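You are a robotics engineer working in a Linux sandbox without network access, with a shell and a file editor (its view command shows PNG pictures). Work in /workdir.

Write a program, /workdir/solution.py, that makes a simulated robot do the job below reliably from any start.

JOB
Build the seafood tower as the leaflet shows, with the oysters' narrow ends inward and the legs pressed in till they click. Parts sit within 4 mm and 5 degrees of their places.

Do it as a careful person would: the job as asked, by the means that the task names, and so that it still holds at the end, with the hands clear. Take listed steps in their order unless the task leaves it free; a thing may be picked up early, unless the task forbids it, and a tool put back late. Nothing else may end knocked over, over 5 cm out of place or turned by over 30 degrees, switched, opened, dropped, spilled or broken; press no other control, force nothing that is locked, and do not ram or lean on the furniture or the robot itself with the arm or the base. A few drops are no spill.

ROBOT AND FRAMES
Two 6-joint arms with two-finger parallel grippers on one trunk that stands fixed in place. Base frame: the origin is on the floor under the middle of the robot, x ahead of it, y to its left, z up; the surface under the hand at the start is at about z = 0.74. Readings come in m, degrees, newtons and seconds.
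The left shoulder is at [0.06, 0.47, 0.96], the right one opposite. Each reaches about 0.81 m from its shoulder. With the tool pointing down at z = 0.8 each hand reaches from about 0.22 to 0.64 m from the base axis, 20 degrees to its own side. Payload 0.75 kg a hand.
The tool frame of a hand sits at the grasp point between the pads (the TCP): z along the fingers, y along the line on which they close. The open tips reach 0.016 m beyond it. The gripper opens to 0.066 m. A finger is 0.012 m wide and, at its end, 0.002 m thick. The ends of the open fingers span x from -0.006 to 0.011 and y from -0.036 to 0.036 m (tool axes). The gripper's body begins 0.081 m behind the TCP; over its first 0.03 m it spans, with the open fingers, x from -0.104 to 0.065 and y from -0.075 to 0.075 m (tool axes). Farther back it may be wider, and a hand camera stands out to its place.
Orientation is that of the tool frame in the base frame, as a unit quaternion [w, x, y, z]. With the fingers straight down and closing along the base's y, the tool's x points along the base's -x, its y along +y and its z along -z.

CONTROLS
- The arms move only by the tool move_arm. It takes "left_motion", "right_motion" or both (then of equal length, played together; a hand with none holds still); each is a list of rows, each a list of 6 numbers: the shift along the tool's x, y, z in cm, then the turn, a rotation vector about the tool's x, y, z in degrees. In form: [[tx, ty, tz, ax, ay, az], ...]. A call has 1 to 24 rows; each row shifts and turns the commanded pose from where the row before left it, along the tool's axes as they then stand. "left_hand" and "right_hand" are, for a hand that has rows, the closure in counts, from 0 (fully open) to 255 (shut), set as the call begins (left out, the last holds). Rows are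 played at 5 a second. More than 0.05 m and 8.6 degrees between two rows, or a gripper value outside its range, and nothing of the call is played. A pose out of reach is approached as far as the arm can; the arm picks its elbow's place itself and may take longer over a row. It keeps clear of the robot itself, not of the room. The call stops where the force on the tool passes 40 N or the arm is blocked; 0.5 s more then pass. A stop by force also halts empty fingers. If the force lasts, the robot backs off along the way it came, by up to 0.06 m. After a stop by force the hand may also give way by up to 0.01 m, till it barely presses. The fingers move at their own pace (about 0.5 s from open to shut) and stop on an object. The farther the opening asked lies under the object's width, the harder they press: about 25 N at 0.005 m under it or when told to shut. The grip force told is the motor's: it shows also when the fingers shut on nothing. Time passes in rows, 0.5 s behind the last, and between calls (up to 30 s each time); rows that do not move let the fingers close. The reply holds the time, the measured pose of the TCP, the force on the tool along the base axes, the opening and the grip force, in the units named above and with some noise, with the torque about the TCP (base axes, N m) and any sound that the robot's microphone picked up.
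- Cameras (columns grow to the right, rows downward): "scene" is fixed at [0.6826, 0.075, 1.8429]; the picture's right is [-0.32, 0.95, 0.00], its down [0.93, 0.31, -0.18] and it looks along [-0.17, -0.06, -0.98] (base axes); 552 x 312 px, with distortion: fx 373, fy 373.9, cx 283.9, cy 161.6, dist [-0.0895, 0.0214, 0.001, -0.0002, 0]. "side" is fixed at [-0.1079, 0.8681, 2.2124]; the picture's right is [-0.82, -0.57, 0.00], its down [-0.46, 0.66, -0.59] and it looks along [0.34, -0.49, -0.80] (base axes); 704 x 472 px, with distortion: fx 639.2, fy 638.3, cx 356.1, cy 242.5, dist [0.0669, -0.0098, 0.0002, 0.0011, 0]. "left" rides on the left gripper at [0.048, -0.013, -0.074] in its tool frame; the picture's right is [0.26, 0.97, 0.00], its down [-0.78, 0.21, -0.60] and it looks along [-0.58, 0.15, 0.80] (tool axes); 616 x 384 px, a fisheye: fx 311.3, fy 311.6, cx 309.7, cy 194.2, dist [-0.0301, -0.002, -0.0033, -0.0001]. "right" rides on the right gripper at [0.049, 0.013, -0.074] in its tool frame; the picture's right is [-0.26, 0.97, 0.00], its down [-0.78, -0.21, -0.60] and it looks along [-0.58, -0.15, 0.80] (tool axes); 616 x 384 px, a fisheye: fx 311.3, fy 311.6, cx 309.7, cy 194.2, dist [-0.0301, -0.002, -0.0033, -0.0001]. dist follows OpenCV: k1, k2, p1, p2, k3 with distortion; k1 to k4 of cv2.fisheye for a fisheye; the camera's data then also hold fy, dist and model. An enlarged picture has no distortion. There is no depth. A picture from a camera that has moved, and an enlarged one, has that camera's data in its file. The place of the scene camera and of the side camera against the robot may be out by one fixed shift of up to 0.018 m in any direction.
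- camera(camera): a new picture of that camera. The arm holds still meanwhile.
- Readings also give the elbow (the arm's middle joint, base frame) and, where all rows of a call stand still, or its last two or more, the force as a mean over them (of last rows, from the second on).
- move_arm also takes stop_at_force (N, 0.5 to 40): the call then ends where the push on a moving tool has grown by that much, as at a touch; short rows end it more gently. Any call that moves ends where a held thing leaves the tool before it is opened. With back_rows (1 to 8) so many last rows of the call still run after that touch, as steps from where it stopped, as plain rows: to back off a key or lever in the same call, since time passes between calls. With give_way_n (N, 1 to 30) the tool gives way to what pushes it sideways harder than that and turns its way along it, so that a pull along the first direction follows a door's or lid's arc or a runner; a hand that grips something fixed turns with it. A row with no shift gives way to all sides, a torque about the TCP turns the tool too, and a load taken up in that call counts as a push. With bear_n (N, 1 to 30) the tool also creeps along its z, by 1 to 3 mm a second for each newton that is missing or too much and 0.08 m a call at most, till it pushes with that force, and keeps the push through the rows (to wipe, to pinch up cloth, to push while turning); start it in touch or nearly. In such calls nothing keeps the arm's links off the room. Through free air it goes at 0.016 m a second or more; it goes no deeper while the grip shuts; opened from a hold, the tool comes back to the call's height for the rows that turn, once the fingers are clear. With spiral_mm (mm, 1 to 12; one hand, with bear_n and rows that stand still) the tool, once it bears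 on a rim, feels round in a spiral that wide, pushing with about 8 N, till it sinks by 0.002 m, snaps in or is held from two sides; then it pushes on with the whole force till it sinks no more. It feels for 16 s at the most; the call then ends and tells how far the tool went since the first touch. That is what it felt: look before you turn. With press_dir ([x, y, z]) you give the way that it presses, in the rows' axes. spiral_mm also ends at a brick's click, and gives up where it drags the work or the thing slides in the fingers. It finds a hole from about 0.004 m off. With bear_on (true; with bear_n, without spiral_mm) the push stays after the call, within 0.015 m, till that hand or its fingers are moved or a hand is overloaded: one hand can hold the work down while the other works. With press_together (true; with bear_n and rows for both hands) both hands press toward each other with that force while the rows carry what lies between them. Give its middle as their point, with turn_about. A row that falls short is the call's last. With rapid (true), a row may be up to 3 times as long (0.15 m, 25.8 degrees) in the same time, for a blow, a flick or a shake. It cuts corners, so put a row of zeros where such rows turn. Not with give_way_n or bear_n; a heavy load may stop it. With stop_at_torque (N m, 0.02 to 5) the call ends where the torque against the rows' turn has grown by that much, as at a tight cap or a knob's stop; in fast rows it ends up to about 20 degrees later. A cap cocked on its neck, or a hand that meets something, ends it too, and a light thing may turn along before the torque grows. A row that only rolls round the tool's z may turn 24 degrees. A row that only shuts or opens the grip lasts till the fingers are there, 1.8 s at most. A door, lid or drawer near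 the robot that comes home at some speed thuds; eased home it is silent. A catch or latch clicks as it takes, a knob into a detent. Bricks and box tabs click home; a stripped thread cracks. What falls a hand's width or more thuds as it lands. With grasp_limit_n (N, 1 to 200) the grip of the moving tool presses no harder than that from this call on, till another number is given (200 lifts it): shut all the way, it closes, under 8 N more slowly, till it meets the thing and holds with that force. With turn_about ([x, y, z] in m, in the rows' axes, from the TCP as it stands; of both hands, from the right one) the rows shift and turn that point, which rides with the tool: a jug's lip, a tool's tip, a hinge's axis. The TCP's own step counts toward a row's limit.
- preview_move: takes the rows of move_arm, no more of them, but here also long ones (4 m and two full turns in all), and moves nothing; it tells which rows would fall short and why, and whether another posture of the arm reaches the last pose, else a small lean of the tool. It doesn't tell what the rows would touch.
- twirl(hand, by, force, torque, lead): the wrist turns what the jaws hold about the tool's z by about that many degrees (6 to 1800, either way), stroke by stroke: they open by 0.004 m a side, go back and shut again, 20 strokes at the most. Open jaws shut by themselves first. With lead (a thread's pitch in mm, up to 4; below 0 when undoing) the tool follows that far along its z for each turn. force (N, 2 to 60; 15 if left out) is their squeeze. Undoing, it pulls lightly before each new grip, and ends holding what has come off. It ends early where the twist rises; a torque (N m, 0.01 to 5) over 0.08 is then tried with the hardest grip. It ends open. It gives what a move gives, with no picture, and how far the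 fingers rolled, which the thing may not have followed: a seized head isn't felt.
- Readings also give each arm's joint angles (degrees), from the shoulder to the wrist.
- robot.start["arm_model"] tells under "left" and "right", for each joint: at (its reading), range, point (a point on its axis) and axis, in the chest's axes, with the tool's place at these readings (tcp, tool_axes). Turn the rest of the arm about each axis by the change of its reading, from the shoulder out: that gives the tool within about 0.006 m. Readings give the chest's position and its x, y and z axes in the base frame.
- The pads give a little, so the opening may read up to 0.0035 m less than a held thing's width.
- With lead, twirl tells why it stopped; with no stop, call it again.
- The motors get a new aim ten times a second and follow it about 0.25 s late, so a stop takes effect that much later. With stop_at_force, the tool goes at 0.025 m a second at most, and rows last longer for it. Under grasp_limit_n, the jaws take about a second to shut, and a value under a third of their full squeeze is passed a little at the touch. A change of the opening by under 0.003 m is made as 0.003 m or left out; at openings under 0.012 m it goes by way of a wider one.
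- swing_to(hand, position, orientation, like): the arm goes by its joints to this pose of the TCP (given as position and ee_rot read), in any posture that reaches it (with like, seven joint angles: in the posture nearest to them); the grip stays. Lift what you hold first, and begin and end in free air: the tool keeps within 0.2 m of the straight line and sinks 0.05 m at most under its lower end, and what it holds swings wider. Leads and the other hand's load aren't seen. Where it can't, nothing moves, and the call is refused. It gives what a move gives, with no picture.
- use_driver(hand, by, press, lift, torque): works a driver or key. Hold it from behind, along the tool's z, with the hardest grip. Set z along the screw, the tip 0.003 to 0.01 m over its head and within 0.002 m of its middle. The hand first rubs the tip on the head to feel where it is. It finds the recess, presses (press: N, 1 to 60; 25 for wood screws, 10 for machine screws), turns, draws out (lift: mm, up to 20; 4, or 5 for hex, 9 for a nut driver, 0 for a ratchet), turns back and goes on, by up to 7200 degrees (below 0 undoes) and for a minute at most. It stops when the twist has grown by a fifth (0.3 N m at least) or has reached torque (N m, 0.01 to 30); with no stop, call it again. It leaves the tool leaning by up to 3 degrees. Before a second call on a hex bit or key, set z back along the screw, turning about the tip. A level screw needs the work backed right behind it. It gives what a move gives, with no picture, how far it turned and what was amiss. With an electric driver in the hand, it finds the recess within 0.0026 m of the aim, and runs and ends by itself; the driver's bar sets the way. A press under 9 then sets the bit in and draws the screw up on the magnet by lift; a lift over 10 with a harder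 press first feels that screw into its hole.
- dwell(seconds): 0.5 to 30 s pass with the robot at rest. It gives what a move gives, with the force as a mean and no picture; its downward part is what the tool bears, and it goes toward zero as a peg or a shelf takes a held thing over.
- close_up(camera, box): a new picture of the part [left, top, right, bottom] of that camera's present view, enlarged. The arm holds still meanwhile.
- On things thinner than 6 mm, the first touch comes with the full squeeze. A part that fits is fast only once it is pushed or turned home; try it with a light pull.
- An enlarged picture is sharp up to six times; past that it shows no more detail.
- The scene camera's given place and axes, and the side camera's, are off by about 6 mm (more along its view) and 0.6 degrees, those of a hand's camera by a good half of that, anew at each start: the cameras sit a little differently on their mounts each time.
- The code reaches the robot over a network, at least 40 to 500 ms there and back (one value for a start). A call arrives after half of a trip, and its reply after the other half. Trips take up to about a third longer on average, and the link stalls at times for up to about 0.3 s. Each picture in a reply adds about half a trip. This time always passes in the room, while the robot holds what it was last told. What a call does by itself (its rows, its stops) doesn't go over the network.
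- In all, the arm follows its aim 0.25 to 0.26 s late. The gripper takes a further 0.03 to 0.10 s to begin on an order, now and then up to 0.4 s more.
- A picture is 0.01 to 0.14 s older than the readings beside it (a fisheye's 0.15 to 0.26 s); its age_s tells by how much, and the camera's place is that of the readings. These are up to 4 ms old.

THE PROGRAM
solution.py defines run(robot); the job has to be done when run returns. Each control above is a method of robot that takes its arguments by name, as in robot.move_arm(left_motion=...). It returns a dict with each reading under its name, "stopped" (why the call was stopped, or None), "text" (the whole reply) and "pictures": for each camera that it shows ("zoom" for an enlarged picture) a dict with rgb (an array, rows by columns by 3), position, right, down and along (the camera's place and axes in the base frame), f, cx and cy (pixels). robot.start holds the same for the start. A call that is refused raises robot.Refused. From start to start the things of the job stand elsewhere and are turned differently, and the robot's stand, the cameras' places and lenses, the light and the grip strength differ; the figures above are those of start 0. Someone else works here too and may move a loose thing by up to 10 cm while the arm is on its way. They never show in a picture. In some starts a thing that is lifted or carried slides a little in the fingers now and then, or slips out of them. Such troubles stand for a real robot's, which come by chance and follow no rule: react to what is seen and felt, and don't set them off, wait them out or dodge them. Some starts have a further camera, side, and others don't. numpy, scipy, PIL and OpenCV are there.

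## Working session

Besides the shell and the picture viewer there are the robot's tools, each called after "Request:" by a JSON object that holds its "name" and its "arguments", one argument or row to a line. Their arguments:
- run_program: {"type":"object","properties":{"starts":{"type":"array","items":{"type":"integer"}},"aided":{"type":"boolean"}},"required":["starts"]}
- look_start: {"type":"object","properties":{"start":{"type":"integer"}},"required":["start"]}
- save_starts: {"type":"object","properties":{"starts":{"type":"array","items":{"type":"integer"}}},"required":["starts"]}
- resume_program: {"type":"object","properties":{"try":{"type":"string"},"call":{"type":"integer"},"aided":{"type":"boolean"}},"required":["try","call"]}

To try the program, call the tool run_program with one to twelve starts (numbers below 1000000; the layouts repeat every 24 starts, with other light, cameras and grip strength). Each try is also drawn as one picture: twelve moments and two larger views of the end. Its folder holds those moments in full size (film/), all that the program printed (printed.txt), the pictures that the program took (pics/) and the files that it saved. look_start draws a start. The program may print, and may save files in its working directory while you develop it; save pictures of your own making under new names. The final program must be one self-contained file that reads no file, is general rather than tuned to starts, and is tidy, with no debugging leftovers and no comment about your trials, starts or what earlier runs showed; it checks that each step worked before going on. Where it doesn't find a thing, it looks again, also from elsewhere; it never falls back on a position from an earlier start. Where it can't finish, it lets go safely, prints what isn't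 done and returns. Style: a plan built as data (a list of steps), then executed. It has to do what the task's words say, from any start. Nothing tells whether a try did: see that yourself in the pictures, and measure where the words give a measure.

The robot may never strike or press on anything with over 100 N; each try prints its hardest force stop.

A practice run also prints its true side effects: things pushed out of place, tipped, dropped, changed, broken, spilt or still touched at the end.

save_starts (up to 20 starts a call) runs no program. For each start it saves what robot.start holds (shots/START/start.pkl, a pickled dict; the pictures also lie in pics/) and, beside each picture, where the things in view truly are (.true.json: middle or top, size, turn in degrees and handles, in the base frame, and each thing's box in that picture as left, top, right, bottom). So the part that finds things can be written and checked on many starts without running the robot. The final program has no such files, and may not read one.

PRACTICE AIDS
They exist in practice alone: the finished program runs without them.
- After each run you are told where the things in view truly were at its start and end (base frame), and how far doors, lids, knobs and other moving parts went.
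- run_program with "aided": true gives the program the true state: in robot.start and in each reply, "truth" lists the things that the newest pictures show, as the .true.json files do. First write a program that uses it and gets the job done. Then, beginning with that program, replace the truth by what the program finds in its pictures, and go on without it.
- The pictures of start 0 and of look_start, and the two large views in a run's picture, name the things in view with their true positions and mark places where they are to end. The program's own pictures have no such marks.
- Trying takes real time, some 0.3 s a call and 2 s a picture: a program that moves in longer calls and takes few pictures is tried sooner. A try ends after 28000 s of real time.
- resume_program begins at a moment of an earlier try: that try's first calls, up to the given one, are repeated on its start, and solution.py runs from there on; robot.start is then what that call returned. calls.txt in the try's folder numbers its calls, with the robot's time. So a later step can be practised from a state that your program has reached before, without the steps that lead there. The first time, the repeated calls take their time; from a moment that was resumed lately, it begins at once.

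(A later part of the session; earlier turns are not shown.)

```bash
cd /workdir/dev; wc -l src/*.py; cat build.sh; cat src/p1_core.py
```

```text
   168 src/p1_core.py
   307 src/p2_fit.py
    91 src/p3_models.py
   196 src/p4_arm.py
   172 src/p5_room.py
   342 src/p6_job.py
   381 src/p7_job.py
    96 src/rec.py
     8 src/x_a.py
     1 src/x_all.py
    25 src/x_b.py
    27 src/x_leg.py
    41 src/x_leg2.py
    16 src/x_leg3.py
    33 src/x_leg4.py
    49 src/x_leg5.py
    14 src/x_n.py
     1 src/x_top.py
    27 src/x_views.py
  1995 total
#!/bin/bash
# usage: build.sh x_name [run_dir state_name]
cd /workdir/dev/src
cat p1_core.py p2_fit.py p3_models.py p4_arm.py p5_room.py p6_job.py p7_job.py rec.py > /workdir/solution.py
if [ -n "$2" ]; then python - "$2" "$3" >> /workdir/solution.py <<'P'
import sys,pickle,base64,zlib
st=[o for n,k,o in pickle.load(open(f'/workdir/runs/{sys.argv[1]}/log.pkl','rb')) if n=='state' and str(k)==sys.argv[2]][0]
print(f"STATE = pickle.loads(zlib.decompress(base64.b64decode({base64.b64encode(zlib.compress(pickle.dumps(st)))!r})))")
print('resume at call',st['call'],file=sys.stderr)
P
fi
cat $1.py >> /workdir/solution.py
python -c "exec(open('/workdir/solution.py').read())"
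"""Builds the seafood tower of the leaflet with two soft-jointed arms and their hand cameras."""
import copy
from functools import cache, cached_property

import cv2
import numpy as np
from scipy.interpolate import CubicSpline
from scipy.optimize import least_squares
from scipy.spatial.transform import Rotation

MM = 0.001
DEG = np.pi / 180
HANDS = ("left", "right")
UP = np.array([0.0, 0.0, 1.0])


class Trouble(Exception):
    """A step went wrong in a way that looking again may mend."""


class Cramped(Trouble):
    """A move came too near the robot's own body."""


# ---------------------------------------------------------------- geometry

def spin(vector):
    return cv2.Rodrigues(np.asarray(vector, float))[0]


def turn_of(rotation):
    return Rotation.from_matrix(rotation).as_rotvec()


def rot_x(angle):
    return spin([angle, 0, 0])


def rot_y(angle):
    return spin([0, angle, 0])


def rot_z(angle):
    return spin([0, 0, angle])


def pose(position=(0, 0, 0), rotation=np.eye(3)):
    matrix = np.eye(4)
    matrix[:3, :3], matrix[:3, 3] = rotation, position
    return matrix


def flat(x, y, z, yaw=0.0):
    return pose((x, y, z), rot_z(yaw))


def inverse(frame):
    return pose(-frame[:3, :3].T @ frame[:3, 3], frame[:3, :3].T)


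def carry(frame, points):
    return np.asarray(points) @ frame[:3, :3].T + frame[:3, 3]


def shifted(frame, shift):
    return pose(frame[:3, 3] + shift, frame[:3, :3])


def raised(frame, height):
    return shifted(frame, height * UP)


def yaw_of(frame):
    return np.arctan2(frame[1, 0] - frame[0, 1], frame[0, 0] + frame[1, 1])


def tilt_of(frame):
    return np.arccos(np.clip(frame[2, 2], -1, 1))


def turn_between(a, b):
    return np.arccos(np.clip(((a[..., :3, :3] * b[..., :3, :3]).sum((-1, -2)) - 1) / 2, -1, 1))


def levelled(frame):
    return flat(*frame[:3, 3], yaw_of(frame))


def apart(a, b):
    return np.linalg.norm(a[:2, 3] - b[:2, 3])


def wrap(angle, period=2 * np.pi):
    return (angle + period / 2) % period - period / 2


def unit(vectors):
    return vectors / (np.linalg.norm(vectors, axis=-1, keepdims=True) + 1e-12)


def downward(heading, pitch=0.0, roll=0.0):
    """Fingers down, then tipped by pitch toward the heading and by roll across it."""
    return rot_z(heading) @ rot_x(roll) @ rot_y(-pitch) @ np.diag([-1.0, 1.0, -1.0])


# ---------------------------------------------------------------- kinematics

UPPER_ARM, FOREARM, HAND_LENGTH = np.hypot(0.3, 0.06), 0.3, 0.1997
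ELBOW_OFFSET = np.arctan2(0.06, 0.3)
SHOULDER = {"left": np.array([0.06, 0.47, 0.96]), "right": np.array([0.06, -0.47, 0.96])}
SIDE = {"left": 1, "right": -1}
JOINT_LOW = np.array([-170, -100, 24, -170, 10, -170]) * DEG
JOINT_HIGH = np.array([170, 70, 152, 170, 124, 170]) * DEG
LONGEST_REACH = 0.599


def forward(hand, joints):
    """Tool pose for joint angles (both arms counted in the right arm's senses)."""
    waist = rot_z(joints[0])
    elbow = SHOULDER[hand] + waist @ rot_y(joints[1] + ELBOW_OFFSET)[:, 2] * UPPER_ARM
    forearm = waist @ rot_y(joints[1] + joints[2])
    tool = forearm @ rot_z(joints[3]) @ rot_y(joints[4]) @ rot_z(joints[5])
    return pose(elbow + forearm[:, 2] * FOREARM + tool[:, 2] * HAND_LENGTH, tool)


def wrist_of(tools):
    return tools[..., :3, 3] - tools[..., :3, 2] * HAND_LENGTH


def joints_for(hand, tools):
    """Joint angles for one or many tool poses; beyond reach the elbow comes out straight."""
    wrist = wrist_of(tools) - SHOULDER[hand]
    cosine = ((wrist ** 2).sum(-1) - UPPER_ARM ** 2 - FOREARM ** 2) / (2 * UPPER_ARM * FOREARM)
    bend = np.arccos(np.clip(cosine, -1, 1))
    waist = np.arctan2(wrist[..., 1], wrist[..., 0])
    lean = (np.arctan2(np.hypot(wrist[..., 0], wrist[..., 1]), wrist[..., 2])
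            - np.arctan2(FOREARM * np.sin(bend), UPPER_ARM + FOREARM * np.cos(bend)))
    cw, sw, cf, sf = np.cos(waist), np.sin(waist), np.cos(lean + bend), np.sin(lean + bend)
    back = np.stack([np.stack([cw * cf, sw * cf, -sf], -1), np.stack([-sw, cw, 0 * cw], -1),
                     np.stack([cw * sf, sw * sf, cf], -1)], -2)
    m = back @ tools[..., :3, :3]
    return np.stack([waist, lean - ELBOW_OFFSET, bend + ELBOW_OFFSET, np.arctan2(m[..., 1, 2], m[..., 0, 2]),
                     np.arccos(np.clip(m[..., 2, 2], -1, 1)), np.arctan2(m[..., 2, 1], -m[..., 2, 0])], -1)


def bearing(hand, point):
    return np.arctan2(point[1] - SHOULDER[hand][1], point[0] - SHOULDER[hand][0])


def eased(count):
    """Parts of a way after each step, for so many steps at full speed and a gentle start and end."""
    speeds = np.minimum(np.minimum(np.arange(count + 2) + 1, np.arange(count + 2)[::-1] + 1), 3)
    return np.cumsum(speeds) / speeds.sum()


def glide(start, end, step):
    """Poses from start to end; the wrist goes straight and the turn is about the vertical."""
    change = end[:3, :3] @ start[:3, :3].T
    swing = yaw_of(change)
    tip = turn_of(rot_z(-swing) @ change)
    length = max(np.linalg.norm(end[:3, 3] - start[:3, 3]), np.linalg.norm(wrist_of(end) - wrist_of(start)))
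    length += abs(swing) * HAND_LENGTH * np.hypot(*start[:2, 2])
    poses = []
    for share in eased(int(np.hypot(length / step, np.hypot(swing, np.linalg.norm(tip)) / (7 * DEG))) + 1):
        rotation = rot_z(swing * share) @ spin(tip * share) @ start[:3, :3]
        wrist = wrist_of(start) * (1 - share) + wrist_of(end) * share
        poses.append(pose(wrist + rotation[:, 2] * HAND_LENGTH, rotation))
    return poses
```

```bash
cd /workdir/dev; cat src/p2_fit.py
```

```text
# ---------------------------------------------------------------- cameras

class View:
    """A picture with its lens, the pose of its camera, and a mask of what is open to view."""

    def __init__(self, picture, balance):
        u, _, vt = np.linalg.svd(np.array([picture["right"], picture["down"], picture["along"]], float).T)
        self.frame = pose(picture["position"], u @ vt)
        self.focal = np.array([picture["f"], picture.get("fy", picture["f"])], float)
        self.centre = np.array([picture["cx"], picture["cy"]], float)
        self.dist, self.fisheye = picture.get("dist"), picture.get("model") == "fisheye"
        self.image = cv2.GaussianBlur((picture["rgb"] * balance).astype(np.float32), (0, 0), 0.7)
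        self.clear = np.ones(self.image.shape[:2], np.float32)

    def pixels(self, points):
        """Pixels of points given in the camera's frame."""
        k = self.dist
        if self.fisheye:
            radius = np.hypot(points[..., 0], points[..., 1]) + 1e-12
            angle = np.arctan2(radius, points[..., 2])
            t = angle * angle
            xy = points[..., :2] * (angle * (1 + t * (k[0] + t * (k[1] + t * (k[2] + t * k[3])))) / radius)[..., None]
        else:
            xy = points[..., :2] / np.maximum(points[..., 2:], 1e-3)
            if k is not None:
                x, y = xy[..., 0], xy[..., 1]
                t = np.minimum(x * x + y * y, 2.0)
                gain = 1 + t * (k[0] + t * (k[1] + t * k[4]))
                xy = np.stack([x * gain + 2 * k[2] * x * y + k[3] * (t + 2 * x * x),
                               y * gain + k[2] * (t + 2 * y * y) + 2 * k[3] * x * y], -1)
        return xy * self.focal + self.centre

    def project(self, points):
        return self.pixels(carry(inverse(self.frame), points))

    def on_plane(self, centre, half, step):
        """The picture as seen from straight above on a level square: colours, mask and the points."""
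        line = np.arange(-int(half / step), int(half / step) + 1) * step
        x, y = np.meshgrid(centre[0] + line, centre[1] + line)
        points = np.stack([x, y, np.full_like(x, centre[2])], -1)
        uv = self.project(points)
        blur = 0.4 * step * self.focal[0] / np.linalg.norm(self.frame[:3, 3] - centre)
        image = cv2.GaussianBlur(self.image, (0, 0), blur) if blur > 0.6 else self.image
        return sample(image, uv), sample(self.clear, uv) > 0.5, points

    def seen_at(self, frame):
        view = copy.copy(self)
        view.frame = frame
        return view

    def without(self, bodies):
        """The same view with these convex bodies (sets of points) masked out."""
        view = copy.copy(self)
        view.clear = self.clear.copy()
        share = np.linspace(0, 1, 12)[None, :, None]
        for body in bodies:
            local = carry(inverse(self.frame), body)
            local = local[local[:, 2] > 3 * MM]
            if len(local) > 2:
                corners = cv2.convexHull((local[:, :2] / local[:, 2:]).astype(np.float32))[:, 0]
                corners = unit(np.c_[corners, np.ones(len(corners))])
                border = (corners[:, None] * (1 - share) + np.roll(corners, -1, 0)[:, None] * share).reshape(-1, 3)
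                cv2.fillPoly(view.clear, [np.clip(self.pixels(border), -5000, 5000).round().astype(np.int32)], 0)
        return view


def white_balance(rgb):
    """Gains that make the nearly grey parts of a picture grey."""
    pixels = rgb[::2, ::2].reshape(-1, 3).astype(float)
    pixels = pixels[(pixels.min(1) > 60) & (pixels.max(1) < 245)]
    gain = np.ones(3)
    for width in (0.25, 0.2, 0.15, 0.1):
        red, yellow = tint(pixels * gain)
        grey = pixels[(np.abs(red) < 0.6 * width) & (np.abs(yellow) < width)]
        if len(grey) > 100:
            gain = np.median(grey.mean(1, keepdims=True) / grey, axis=0)
    return gain


def sample(image, uv):
    uv = uv.astype(np.float32)
    return cv2.remap(image, uv[..., 0], uv[..., 1], cv2.INTER_LINEAR, borderValue=0)


def tint(rgb):
    """How red (against green) and how yellow (against blue) colours are, whatever their brightness."""
    red, green, blue = rgb[..., 0], rgb[..., 1], rgb[..., 2]
    level = (red + green + blue) / 3 + 6
    return (red - green) / level, ((red + green) / 2 - blue) / level


# Colours as ranges of (redness, yellowness).
COLOURS = {
    "any": (-9, 9, -9, 9), "grey": (-0.13, 0.13, -0.2, 0.2), "weed": (-0.45, 0.02, 0.07, 1.2),
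    "counter": (-0.8, -0.05, -1.4, -0.2), "meat": (-0.06, 0.2, -0.03, 0.55), "shell": (-0.12, 0.16, -0.2, 0.4),
    "prawn": (0.14, 2, 0.05, 1.3), "mussel": (0.02, 1.1, 0.14, 1.2), "lemon": (-0.1, 0.3, 0.14, 1.6),
    "pith": (-0.12, 0.2, -0.05, 0.7), "sauce": (0.18, 1.2, -0.2, 0.5), "brass": (0.04, 0.9, 0.35, 1.7),
    "rod": (-0.1, 0.9, 0.15, 1.7), "dull": (-9, 0.3, -9, 0.35),
}
# Edges as (weights of R, G, B for a level that drops outward, colour inside, colour outside, least contrast).
EDGES = {
    "bed": ((0, 0, -1), "weed", "any", 0.2), "rim": ((1, 0, -1), "grey", "counter", 0.15),
    "light": ((0.33, 0.33, 0.33), "shell", "any", 0.12), "dark": ((-0.33, -0.33, -0.33), "any", "any", 0.15),
    "meat": ((0.5, 0.5, 0), "meat", "shell", 0.12), "mantle": ((-0.33, -0.33, -0.33), "shell", "shell", 0.12),
    "prawn": ((1, -0.5, -0.5), "prawn", "any", 0.15), "mussel": ((1, 0.2, -0.8), "mussel", "dull", 0.3),
    "peel": ((0.55, 0.55, -0.8), "lemon", "any", 0.18),
    "pith": ((0, 0, 1), "pith", "lemon", 0.1), "sauce": ((1, -1, 0), "sauce", "any", 0.12),
    "steel": ((0.33, 0.33, 0.33), "grey", "any", 0.12), "lip": ((-0.33, -0.33, -0.33), "any", "grey", 0.12),
    "brass": ((0.7, 0.3, -1), "brass", "any", 0.25), "rod": ((0.7, 0.3, -1), "rod", "any", 0.15),
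}


def is_colour(rgb, name):
    red, yellow = tint(rgb)
    low_red, high_red, low_yellow, high_yellow = COLOURS[name]
    return (red > low_red) & (red < high_red) & (yellow > low_yellow) & (yellow < high_yellow)


def is_edge(inner, outer, edge):
    weights, inner_colour, outer_colour, least = EDGES[edge]
    contrast = (inner - outer) @ np.array(weights, np.float32) / ((inner + outer).mean(-1) / 2 + 10)
    glare = inner_colour in ("lemon", "mussel") and (inner.min(-1) > 170) & (outer.max(-1) < 0.6 * inner.min(-1))
    dark = outer_colour == "dull" and outer.max(-1) < 0.62 * inner.max(-1)
    return (contrast > least) & (is_colour(inner, inner_colour) | glare) & (is_colour(outer, outer_colour) | dark)


# ---------------------------------------------------------------- fitting outlines to pictures

GLOW = 0.8


class Ring:
    """A closed edge that runs anticlockwise. It shows while the camera's outward slope is within limits,
    and no farther off than within."""

    def __init__(self, edge, points, slopes=(-9, 9), within=9):
        self.edge, self.points, self.slopes, self.within = edge, np.asarray(points, float), slopes, within
        self.along = unit(np.roll(self.points, -1, 0) - np.roll(self.points, 1, 0))
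        self.out = unit(np.cross(self.along, UP))

    def seen_from(self, eye):
        sight = eye - self.points
        slope = (sight * self.out).sum(1) / np.maximum(sight[:, 2], 1e-6)
        shown = (slope > self.slopes[0]) & (slope < self.slopes[1]) & (np.linalg.norm(eye) < self.within)
        return self.points[shown], self.along[shown], self.out[shown]


class Tube:
    """A round body along a spine; its edges are its two sides as the camera sees them."""

    def __init__(self, edge, spine, radii):
        self.edge, self.points = edge, np.asarray(spine, float)
        self.radii = np.broadcast_to(radii, len(self.points))[:, None]
        self.along = unit(np.gradient(self.points, axis=0))

    def seen_from(self, eye):
        sight = eye - self.points
        side = np.cross(self.along, sight)
        distance = np.linalg.norm(side, axis=1, keepdims=True)
        shown = distance[:, 0] > np.maximum(0.25 * np.linalg.norm(sight, axis=1), 2 * self.radii[:, 0])
        side, share = unit(side), np.minimum(self.radii / (distance + 1e-9), 1)
        near = np.cross(side, self.along) * share
        out = np.vstack([(near + sign * side * np.sqrt(1 - share ** 2))[shown] for sign in (1, -1)])
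        both = np.tile(np.flatnonzero(shown), 2)
        return self.points[both] + out * self.radii[both], self.along[both], out


class Line:
    """A straight edge with the direction that leads out of the body."""

    def __init__(self, edge, start, end, out, count):
        self.edge, self.points = edge, np.linspace(start, end, count)
        self.along = np.tile(unit(np.subtract(end, start)), (count, 1))
        self.out = np.tile(out, (count, 1))

    def seen_from(self, eye):
        return self.points, self.along, self.out


def oval(x, y, z, length, width=None, taper=0.0, yaw=0.0, count=32):
    """Points of a level egg curve, given in mm; taper widens its front and narrows its back."""
    t = np.arange(count) * 2 * np.pi / count
    curve = np.c_[x + length * np.cos(t), y + (width or length) * np.sin(t) * (1 + taper * np.cos(t)), z + 0 * t]
    return curve @ rot_z(yaw).T * MM


def find_edges(view, outline, frame, reach):
    """Looks across an outline for its edges. Gives points, their edges' pixels, normals, pixels per metre and
    contrasts, and for every point that faces the camera whether it was open to view."""
    local = inverse(view.frame) @ frame
    eye = inverse(local)[:3, 3]
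    pieces = [(piece.edge, *piece.seen_from(eye)) for piece in outline]
    kinds = np.concatenate([[edge] * len(points) for edge, points, _, _ in pieces])
    points, along, out = (np.vstack([piece[i] for piece in pieces]) for i in (1, 2, 3))
    if not len(points):
        return points, points[:, :2], points[:, :2], points[:, 0], points[:, 0], []
    inside = carry(local, points)
    uv = view.pixels(inside)
    tangent = view.pixels(carry(local, points + 1e-4 * along)) - uv
    normal = unit(np.c_[tangent[:, 1], -tangent[:, 0]])
    normal *= np.sign(((view.pixels(carry(local, points + 1e-4 * out)) - uv) * normal).sum(1))[:, None]
    scale = view.focal[0] / np.linalg.norm(inside, axis=1)
    span = np.clip(reach * scale, 2.5, 30)
    steps = np.arange(-np.ceil(span.max()) - 2.5, np.ceil(span.max()) + 2.6, 0.5)
    track = uv[:, None] + normal[:, None] * steps[:, None]
    sideways = 0.8 * unit(tangent)[:, None]
    colours = (sample(view.image, track + sideways) + sample(view.image, track - sideways)) / 2
    clear = sample(view.clear, track) > 0.99
    clear = clear[:, :-10] & clear[:, 10:] & (inside[:, 2:] > 0.01)
    steps, inner, outer = steps[5:-5], colours[:, :-10], colours[:, 10:]
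    slope, score = np.zeros((2, *clear.shape))
    for edge in set(kinds):
        rows = kinds == edge
        level = colours[rows] @ np.array(EDGES[edge][0], np.float32)
        slope[rows] = level[:, 3:-7] - level[:, 7:-3]
        brightness = (inner[rows] + outer[rows]).mean(-1) / 2 + 10
        score[rows] = np.sqrt(np.maximum(slope[rows], 0) / brightness) * is_edge(inner[rows], outer[rows], edge)
    peak = np.zeros_like(clear)
    peak[:, 1:-1] = (slope[:, 1:-1] >= slope[:, :-2]) & (slope[:, 1:-1] > slope[:, 2:])
    score *= clear * peak * (np.abs(steps) <= span[:, None]) * np.exp(-0.6 * (steps / span[:, None]) ** 2)
    rows = np.flatnonzero(score.max(1) > 0)
    best = score[rows].argmax(1)
    before, at, after = slope[rows, best - 1], slope[rows, best], slope[rows, best + 1]
    offset = steps[best] + 0.25 * (before - after) / (before - 2 * at + after - 1e-9)
    inner, outer = inner[rows, best].mean(-1), outer[rows, best].mean(-1)
    return (points[rows], uv[rows] + normal[rows] * offset[:, None], normal[rows], scale[rows],
            (inner - outer) / (inner + outer + 20), clear[:, len(steps) // 2])


class Fit:
    """The pose at which an outline best matches pictures, held near a guess by slack (the likely error
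    along and about the guess's axes, at the pivot). A seventh unknown is how far bright things glow over
    their edges. Of the outline's points so many are open to view and so many matched; shown and share give
    the same as parts, of the outline and of what is open."""

    def __init__(self, views, outline, guess, slack, reach=6 * MM, pivot=np.zeros(3)):
        def moved(change):
            turn = spin(change[3:6])
            return guess @ pose(change[:3] + pivot - turn @ pivot, turn)

        self.frame, change = guess, np.zeros(7)
        slack = np.r_[np.array(slack[:3]) * MM, np.array(slack[3:]) * DEG, GLOW]
        reaches = [reach]
        while reaches[-1] > 1.3 * MM:
            reaches.append(reaches[-1] * 0.62)
        for reach in reaches + reaches[-1:]:
            found = [(view, *find_edges(view, outline, self.frame, reach)) for view in views]
            scale = np.concatenate([f[4] for f in found])
            width = np.maximum(reach * scale / 2.5, 1.0)

            def misses(change):
                frame = moved(change)
                return np.concatenate([((view.project(carry(frame, points)) - uv) * normal).sum(1) + change[6] * contrast
                                       for view, points, uv, normal, _, contrast, _ in found])

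            miss = misses(change)
            slopes = np.stack([(misses(change + 1e-5 * axis) - miss) / 1e-5 for axis in np.eye(7)], 1)
            for _ in range(4):
                weight = 1 / (1 + (miss / width) ** 2) ** 2 / (1.5 * width) ** 2
                certainty = slopes.T @ (slopes * weight[:, None]) + np.diag(slack ** -2)
                step = -np.linalg.solve(certainty, slopes.T @ (weight * miss) + change / slack ** 2)
                change, miss = change + step, miss + slopes @ step
            self.frame = moved(change)
        self.glow = change[6]  # dev
        self.matched = int((np.abs(miss) < np.maximum(1.2, 0.7 * MM * scale)).sum())
        shown = np.concatenate([f[6] for f in found])
        self.open = int(shown.sum())
        self.shown, self.share = self.open / max(len(shown), 1), self.matched / max(self.open, 1)

    def good(self, share=0.5, matched=20):
        return self.share >= share and self.matched >= matched


def search(view, outline, centre, half, yaws, step, count):
    """Likely poses of a flat outline whose foot is level with centre: the best few, each with its score."""
    height = np.mean([piece.points[:, 2].mean() for piece in outline])
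    image, clear, points = view.on_plane(centre + height * UP, half, step)
    size = len(image)
    margin = int(max(np.abs(piece.points[:, :2]).max() for piece in outline) * 1.5 / step) + 2
    grid = np.stack(np.meshgrid(np.arange(size), np.arange(size)), -1)
    votes = {}
    for sector in range(16):
        across = 1.1 * np.array([np.cos(sector * np.pi / 8), np.sin(sector * np.pi / 8)])
        inner, outer = sample(image, grid - across), sample(image, grid + across)
        for edge in {piece.edge for piece in outline}:
            shown = (is_edge(inner, outer, edge) & clear).astype(np.uint8)
            votes[edge, sector] = np.pad(cv2.dilate(shown, np.ones((2, 2), np.uint8)), margin)
    best, best_yaw = np.zeros((2, size, size), np.float32)
    for yaw in yaws:
        score = np.zeros((size, size), np.uint16)
        for piece in outline:
            cells = np.round(piece.points @ rot_z(yaw).T / step + 0.5).astype(int) + margin
            sectors = np.round((np.arctan2(piece.out[:, 1], piece.out[:, 0]) + yaw) * 8 / np.pi).astype(int) % 16
            for (column, row, _), sector in zip(cells, sectors):
                score += votes[piece.edge, sector][row:row + size, column:column + size]
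        score = cv2.GaussianBlur(score.astype(np.float32), (0, 0), 0.7)
        best_yaw[score > best] = yaw
        best = np.maximum(best, score)
    best /= sum(len(piece.points) for piece in outline)
    found = []
    for _ in range(count):
        row, column = np.unravel_index(best.argmax(), best.shape)
        found.append((best[row, column], flat(*points[row, column, :2], centre[2], best_yaw[row, column])))
        cv2.circle(best, (int(column), int(row)), margin // 3 + 2, 0, -1)
    return found
```

```bash
cd /workdir/dev; cat src/p3_models.py
```

```text
# ---------------------------------------------------------------- the parts (sizes in mm, origin under the middle)

THIRDS = np.arange(3) * 120 * DEG
SIXTHS = (np.arange(6) * 60 + 30) * DEG
ROUND = np.arange(24) * 15 * DEG


def upright(x, y, low, high, count, yaw=0.0):
    return np.c_[np.full(count, x), np.full(count, y), np.linspace(low, high, count)] @ rot_z(yaw).T * MM


def solid(low, high, length, width=None, taper=0.0, x=0.0, yaw=0.0):
    """Corners of an upright prism on an egg curve."""
    count = 12 if length < 50 else 36
    return np.vstack([oval(x, 0, z, length, width, taper, yaw, count) for z in (low, high)])


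class Kind:
    """What a part looks like and how it is taken.

    face: its flat edges, by which it is searched for; sides: further edges; solids: the room it takes;
    period: the turn after which it looks the same (0: round); grain: the size of its details;
    sure: the share of matched outline that tells it from other things; holds: the ways to take it (heading
    of the hand, grip point, width, cost); force: of the grip; depth: how far it slides into or over its mate."""

    def __init__(self, name, face, sides, solids, period, grain, sure=0.7, holds=(), force=0, depth=0):
        self.name, self.face, self.outline, self.solids = name, face, face + sides, solids
        self.period, self.grain, self.depth = period * DEG, grain * MM, depth * MM
        self.sure, self.holds, self.force = sure, holds, force
        self.turns = np.arange(0, 359, period) * DEG if period else ROUND
        self.radius = max(np.linalg.norm(body[:, :2], axis=1).max() for body in solids)


def holds(grip, width, headings=range(0, 180, 15), cost=0):
    return [(heading + flip, np.array(grip) * MM, width * MM, cost) for heading in headings for flip in (0, 180)]


PRAWN_SPINE = CubicSpline(range(6), [(17.1, -5, 7.5), (12.5, 5.3, 8.1), (1, 9.3, 7.8), (-12.7, 7.7, 6.8),
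                                     (-20.7, 0, 5), (-14.6, -11.6, 3.1)])(np.linspace(0, 5, 24)) * MM
PRAWN_BODY = Tube("prawn", PRAWN_SPINE * [1, 1, 0] + 8.5 * MM * UP, PRAWN_SPINE[:, 2])
PRAWN_SIDES = PRAWN_BODY.seen_from(9 * UP)[0].reshape(2, -1, 3)

PLATTER = Kind(
    "platter",
    [Ring("bed", oval(95, 0, 20, 38.3, 24.4, yaw=yaw, count=24)) for yaw in SIXTHS]
    + [Ring("bed", oval(-112, 0, 20, 22.5, yaw=yaw, count=20)) for yaw in THIRDS]
    + [Ring("bed", oval(0, 0, 20, 27.9, count=24))],
    [Ring("steel", oval(0, 0, 30.3, 150, count=120), (-9, 0.3))]
    + [Ring("brass", oval(103, 0, 40, 9.7, yaw=yaw, count=16), (-9, 0)) for yaw in THIRDS]
    + [Tube("brass", upright(103, 0, 27, 37, 4, yaw), 9.5 * MM) for yaw in THIRDS],
    [solid(0, 30, 150), solid(0, 20, 141)] + [solid(20, 40, 10, x=103, yaw=yaw) for yaw in THIRDS], period=120, grain=4)
DISH = Kind(
    "small dish",
    [Ring("bed", oval(51, 0, 10.5, 30.5, 23.6, yaw=yaw, count=24)) for yaw in THIRDS]
    + [Ring("bed", oval(-51, 0, 10.5, 28.5, 15.6, yaw=yaw, count=24)) for yaw in THIRDS],
    [Ring("steel", oval(0, 0, 20.8, 90.1, count=72), (-9, 0.3))]
    + [Ring("brass", oval(103, 0, 18.6, 10.6, yaw=yaw, count=16), (-9, 0.1)) for yaw in THIRDS],
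    [solid(0, 11, 90), solid(11, 66, 10.5)] + [solid(11, 19, 11, x=103, yaw=yaw) for yaw in THIRDS],
    period=120, grain=3, holds=holds((0, 0, 60), 20), force=200, depth=14)
LEG = Kind(
    "leg", [Ring("brass", oval(0, 0, 127, 7.25, count=48), (-9, 0.03))],
    [Tube("rod", upright(0, 0, 25, 120, 20), 7 * MM), Tube("brass", upright(0, 0, 132, 137, 3), 3.6 * MM)],
    [solid(0, 142, 7)], period=0, grain=1.5, holds=holds((0, 0, 72), 14), force=200, depth=20)
LEG_SHOULDER = 127 * MM * UP
LEG_FOOT = [Ring("rod", oval(0, 0, 1.2, 4.9, count=24), (0.05, 9)), Ring("rod", oval(0, 0, 20, 7, count=24), (0.02, 9)),
            Tube("rod", upright(0, 0, 1.5, 5, 3), 4.9 * MM), Tube("rod", upright(0, 0, 21, 70, 20), 7 * MM)]
POT = Kind(
    "sauce pot", [Ring("sauce", oval(0, 0, 27, 22.3), (-9, 0))],
    [Ring("steel", oval(0, 0, 34, 25.2), (-9, 0)), Ring("sauce", oval(0, 0, 34, 21.8), (0.3, 9))],
    [solid(0, 34, 25)], period=0, grain=3, sure=0.8, holds=holds((0, 0, 28), 50), force=15)
LEMON = Kind(
    "lemon half", [Ring("peel", oval(0, 0, 23, 22.9, count=48), (-9, 0.25))],
    [Ring("pith", oval(0, 0, 23, 21.3), within=0.16)],
    [solid(0, 23, 23)], period=0, grain=2, sure=0.85, holds=holds((0, 0, 27), 46), force=5)
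OYSTER = Kind(
    "oyster",
    [Ring("meat", oval(-0.2, 0, 19.5, 25.9, 15.1, 0.356), (-0.8, 9)),
     Ring("mantle", oval(0, 0, 18.1, 30.1, 18.1, 0.331), (-9, 0.5)),
     Ring("light", oval(0, 0, 22, 37.5, 21.8, 0.366), (-9, 0.25))], [],
    [solid(0, 22, 38, 22.5, 0.36)], period=360, grain=1.5, holds=holds((7, 0, 22), 45, [0]), force=10)
MUSSEL = Kind(
    "mussel", [Ring("mussel", oval(-0.4, 0, 15.7, 19.2, 9.1, 0.353, count=60), (-0.8, 9))], [],
    [solid(0, 18, 27.5, 13, 0.4)], period=360, grain=1.5, sure=0.88, force=8,
    holds=holds((5, 0, 19), 27, [0]) + holds((4, 0, 19), 36, [-20, 20], 90) + holds((0, 0, 20), 55, [75, 90, 105], 120)
    + holds((2, 0, 20), 48, [-55, -38, 38, 55], 200))
PRAWN = Kind(
    "prawn", [Ring("prawn", np.vstack([PRAWN_SIDES[0], PRAWN_SIDES[1][::-1]]), (0, 0))], [PRAWN_BODY],
    [solid(0, 16, 27, 18)], period=360, grain=1.5, sure=0.75, force=5,
    holds=holds((0, 1.5, 17.5), 32, [3]) + holds((0, 0, 17.5), 52, [90], 60))
```

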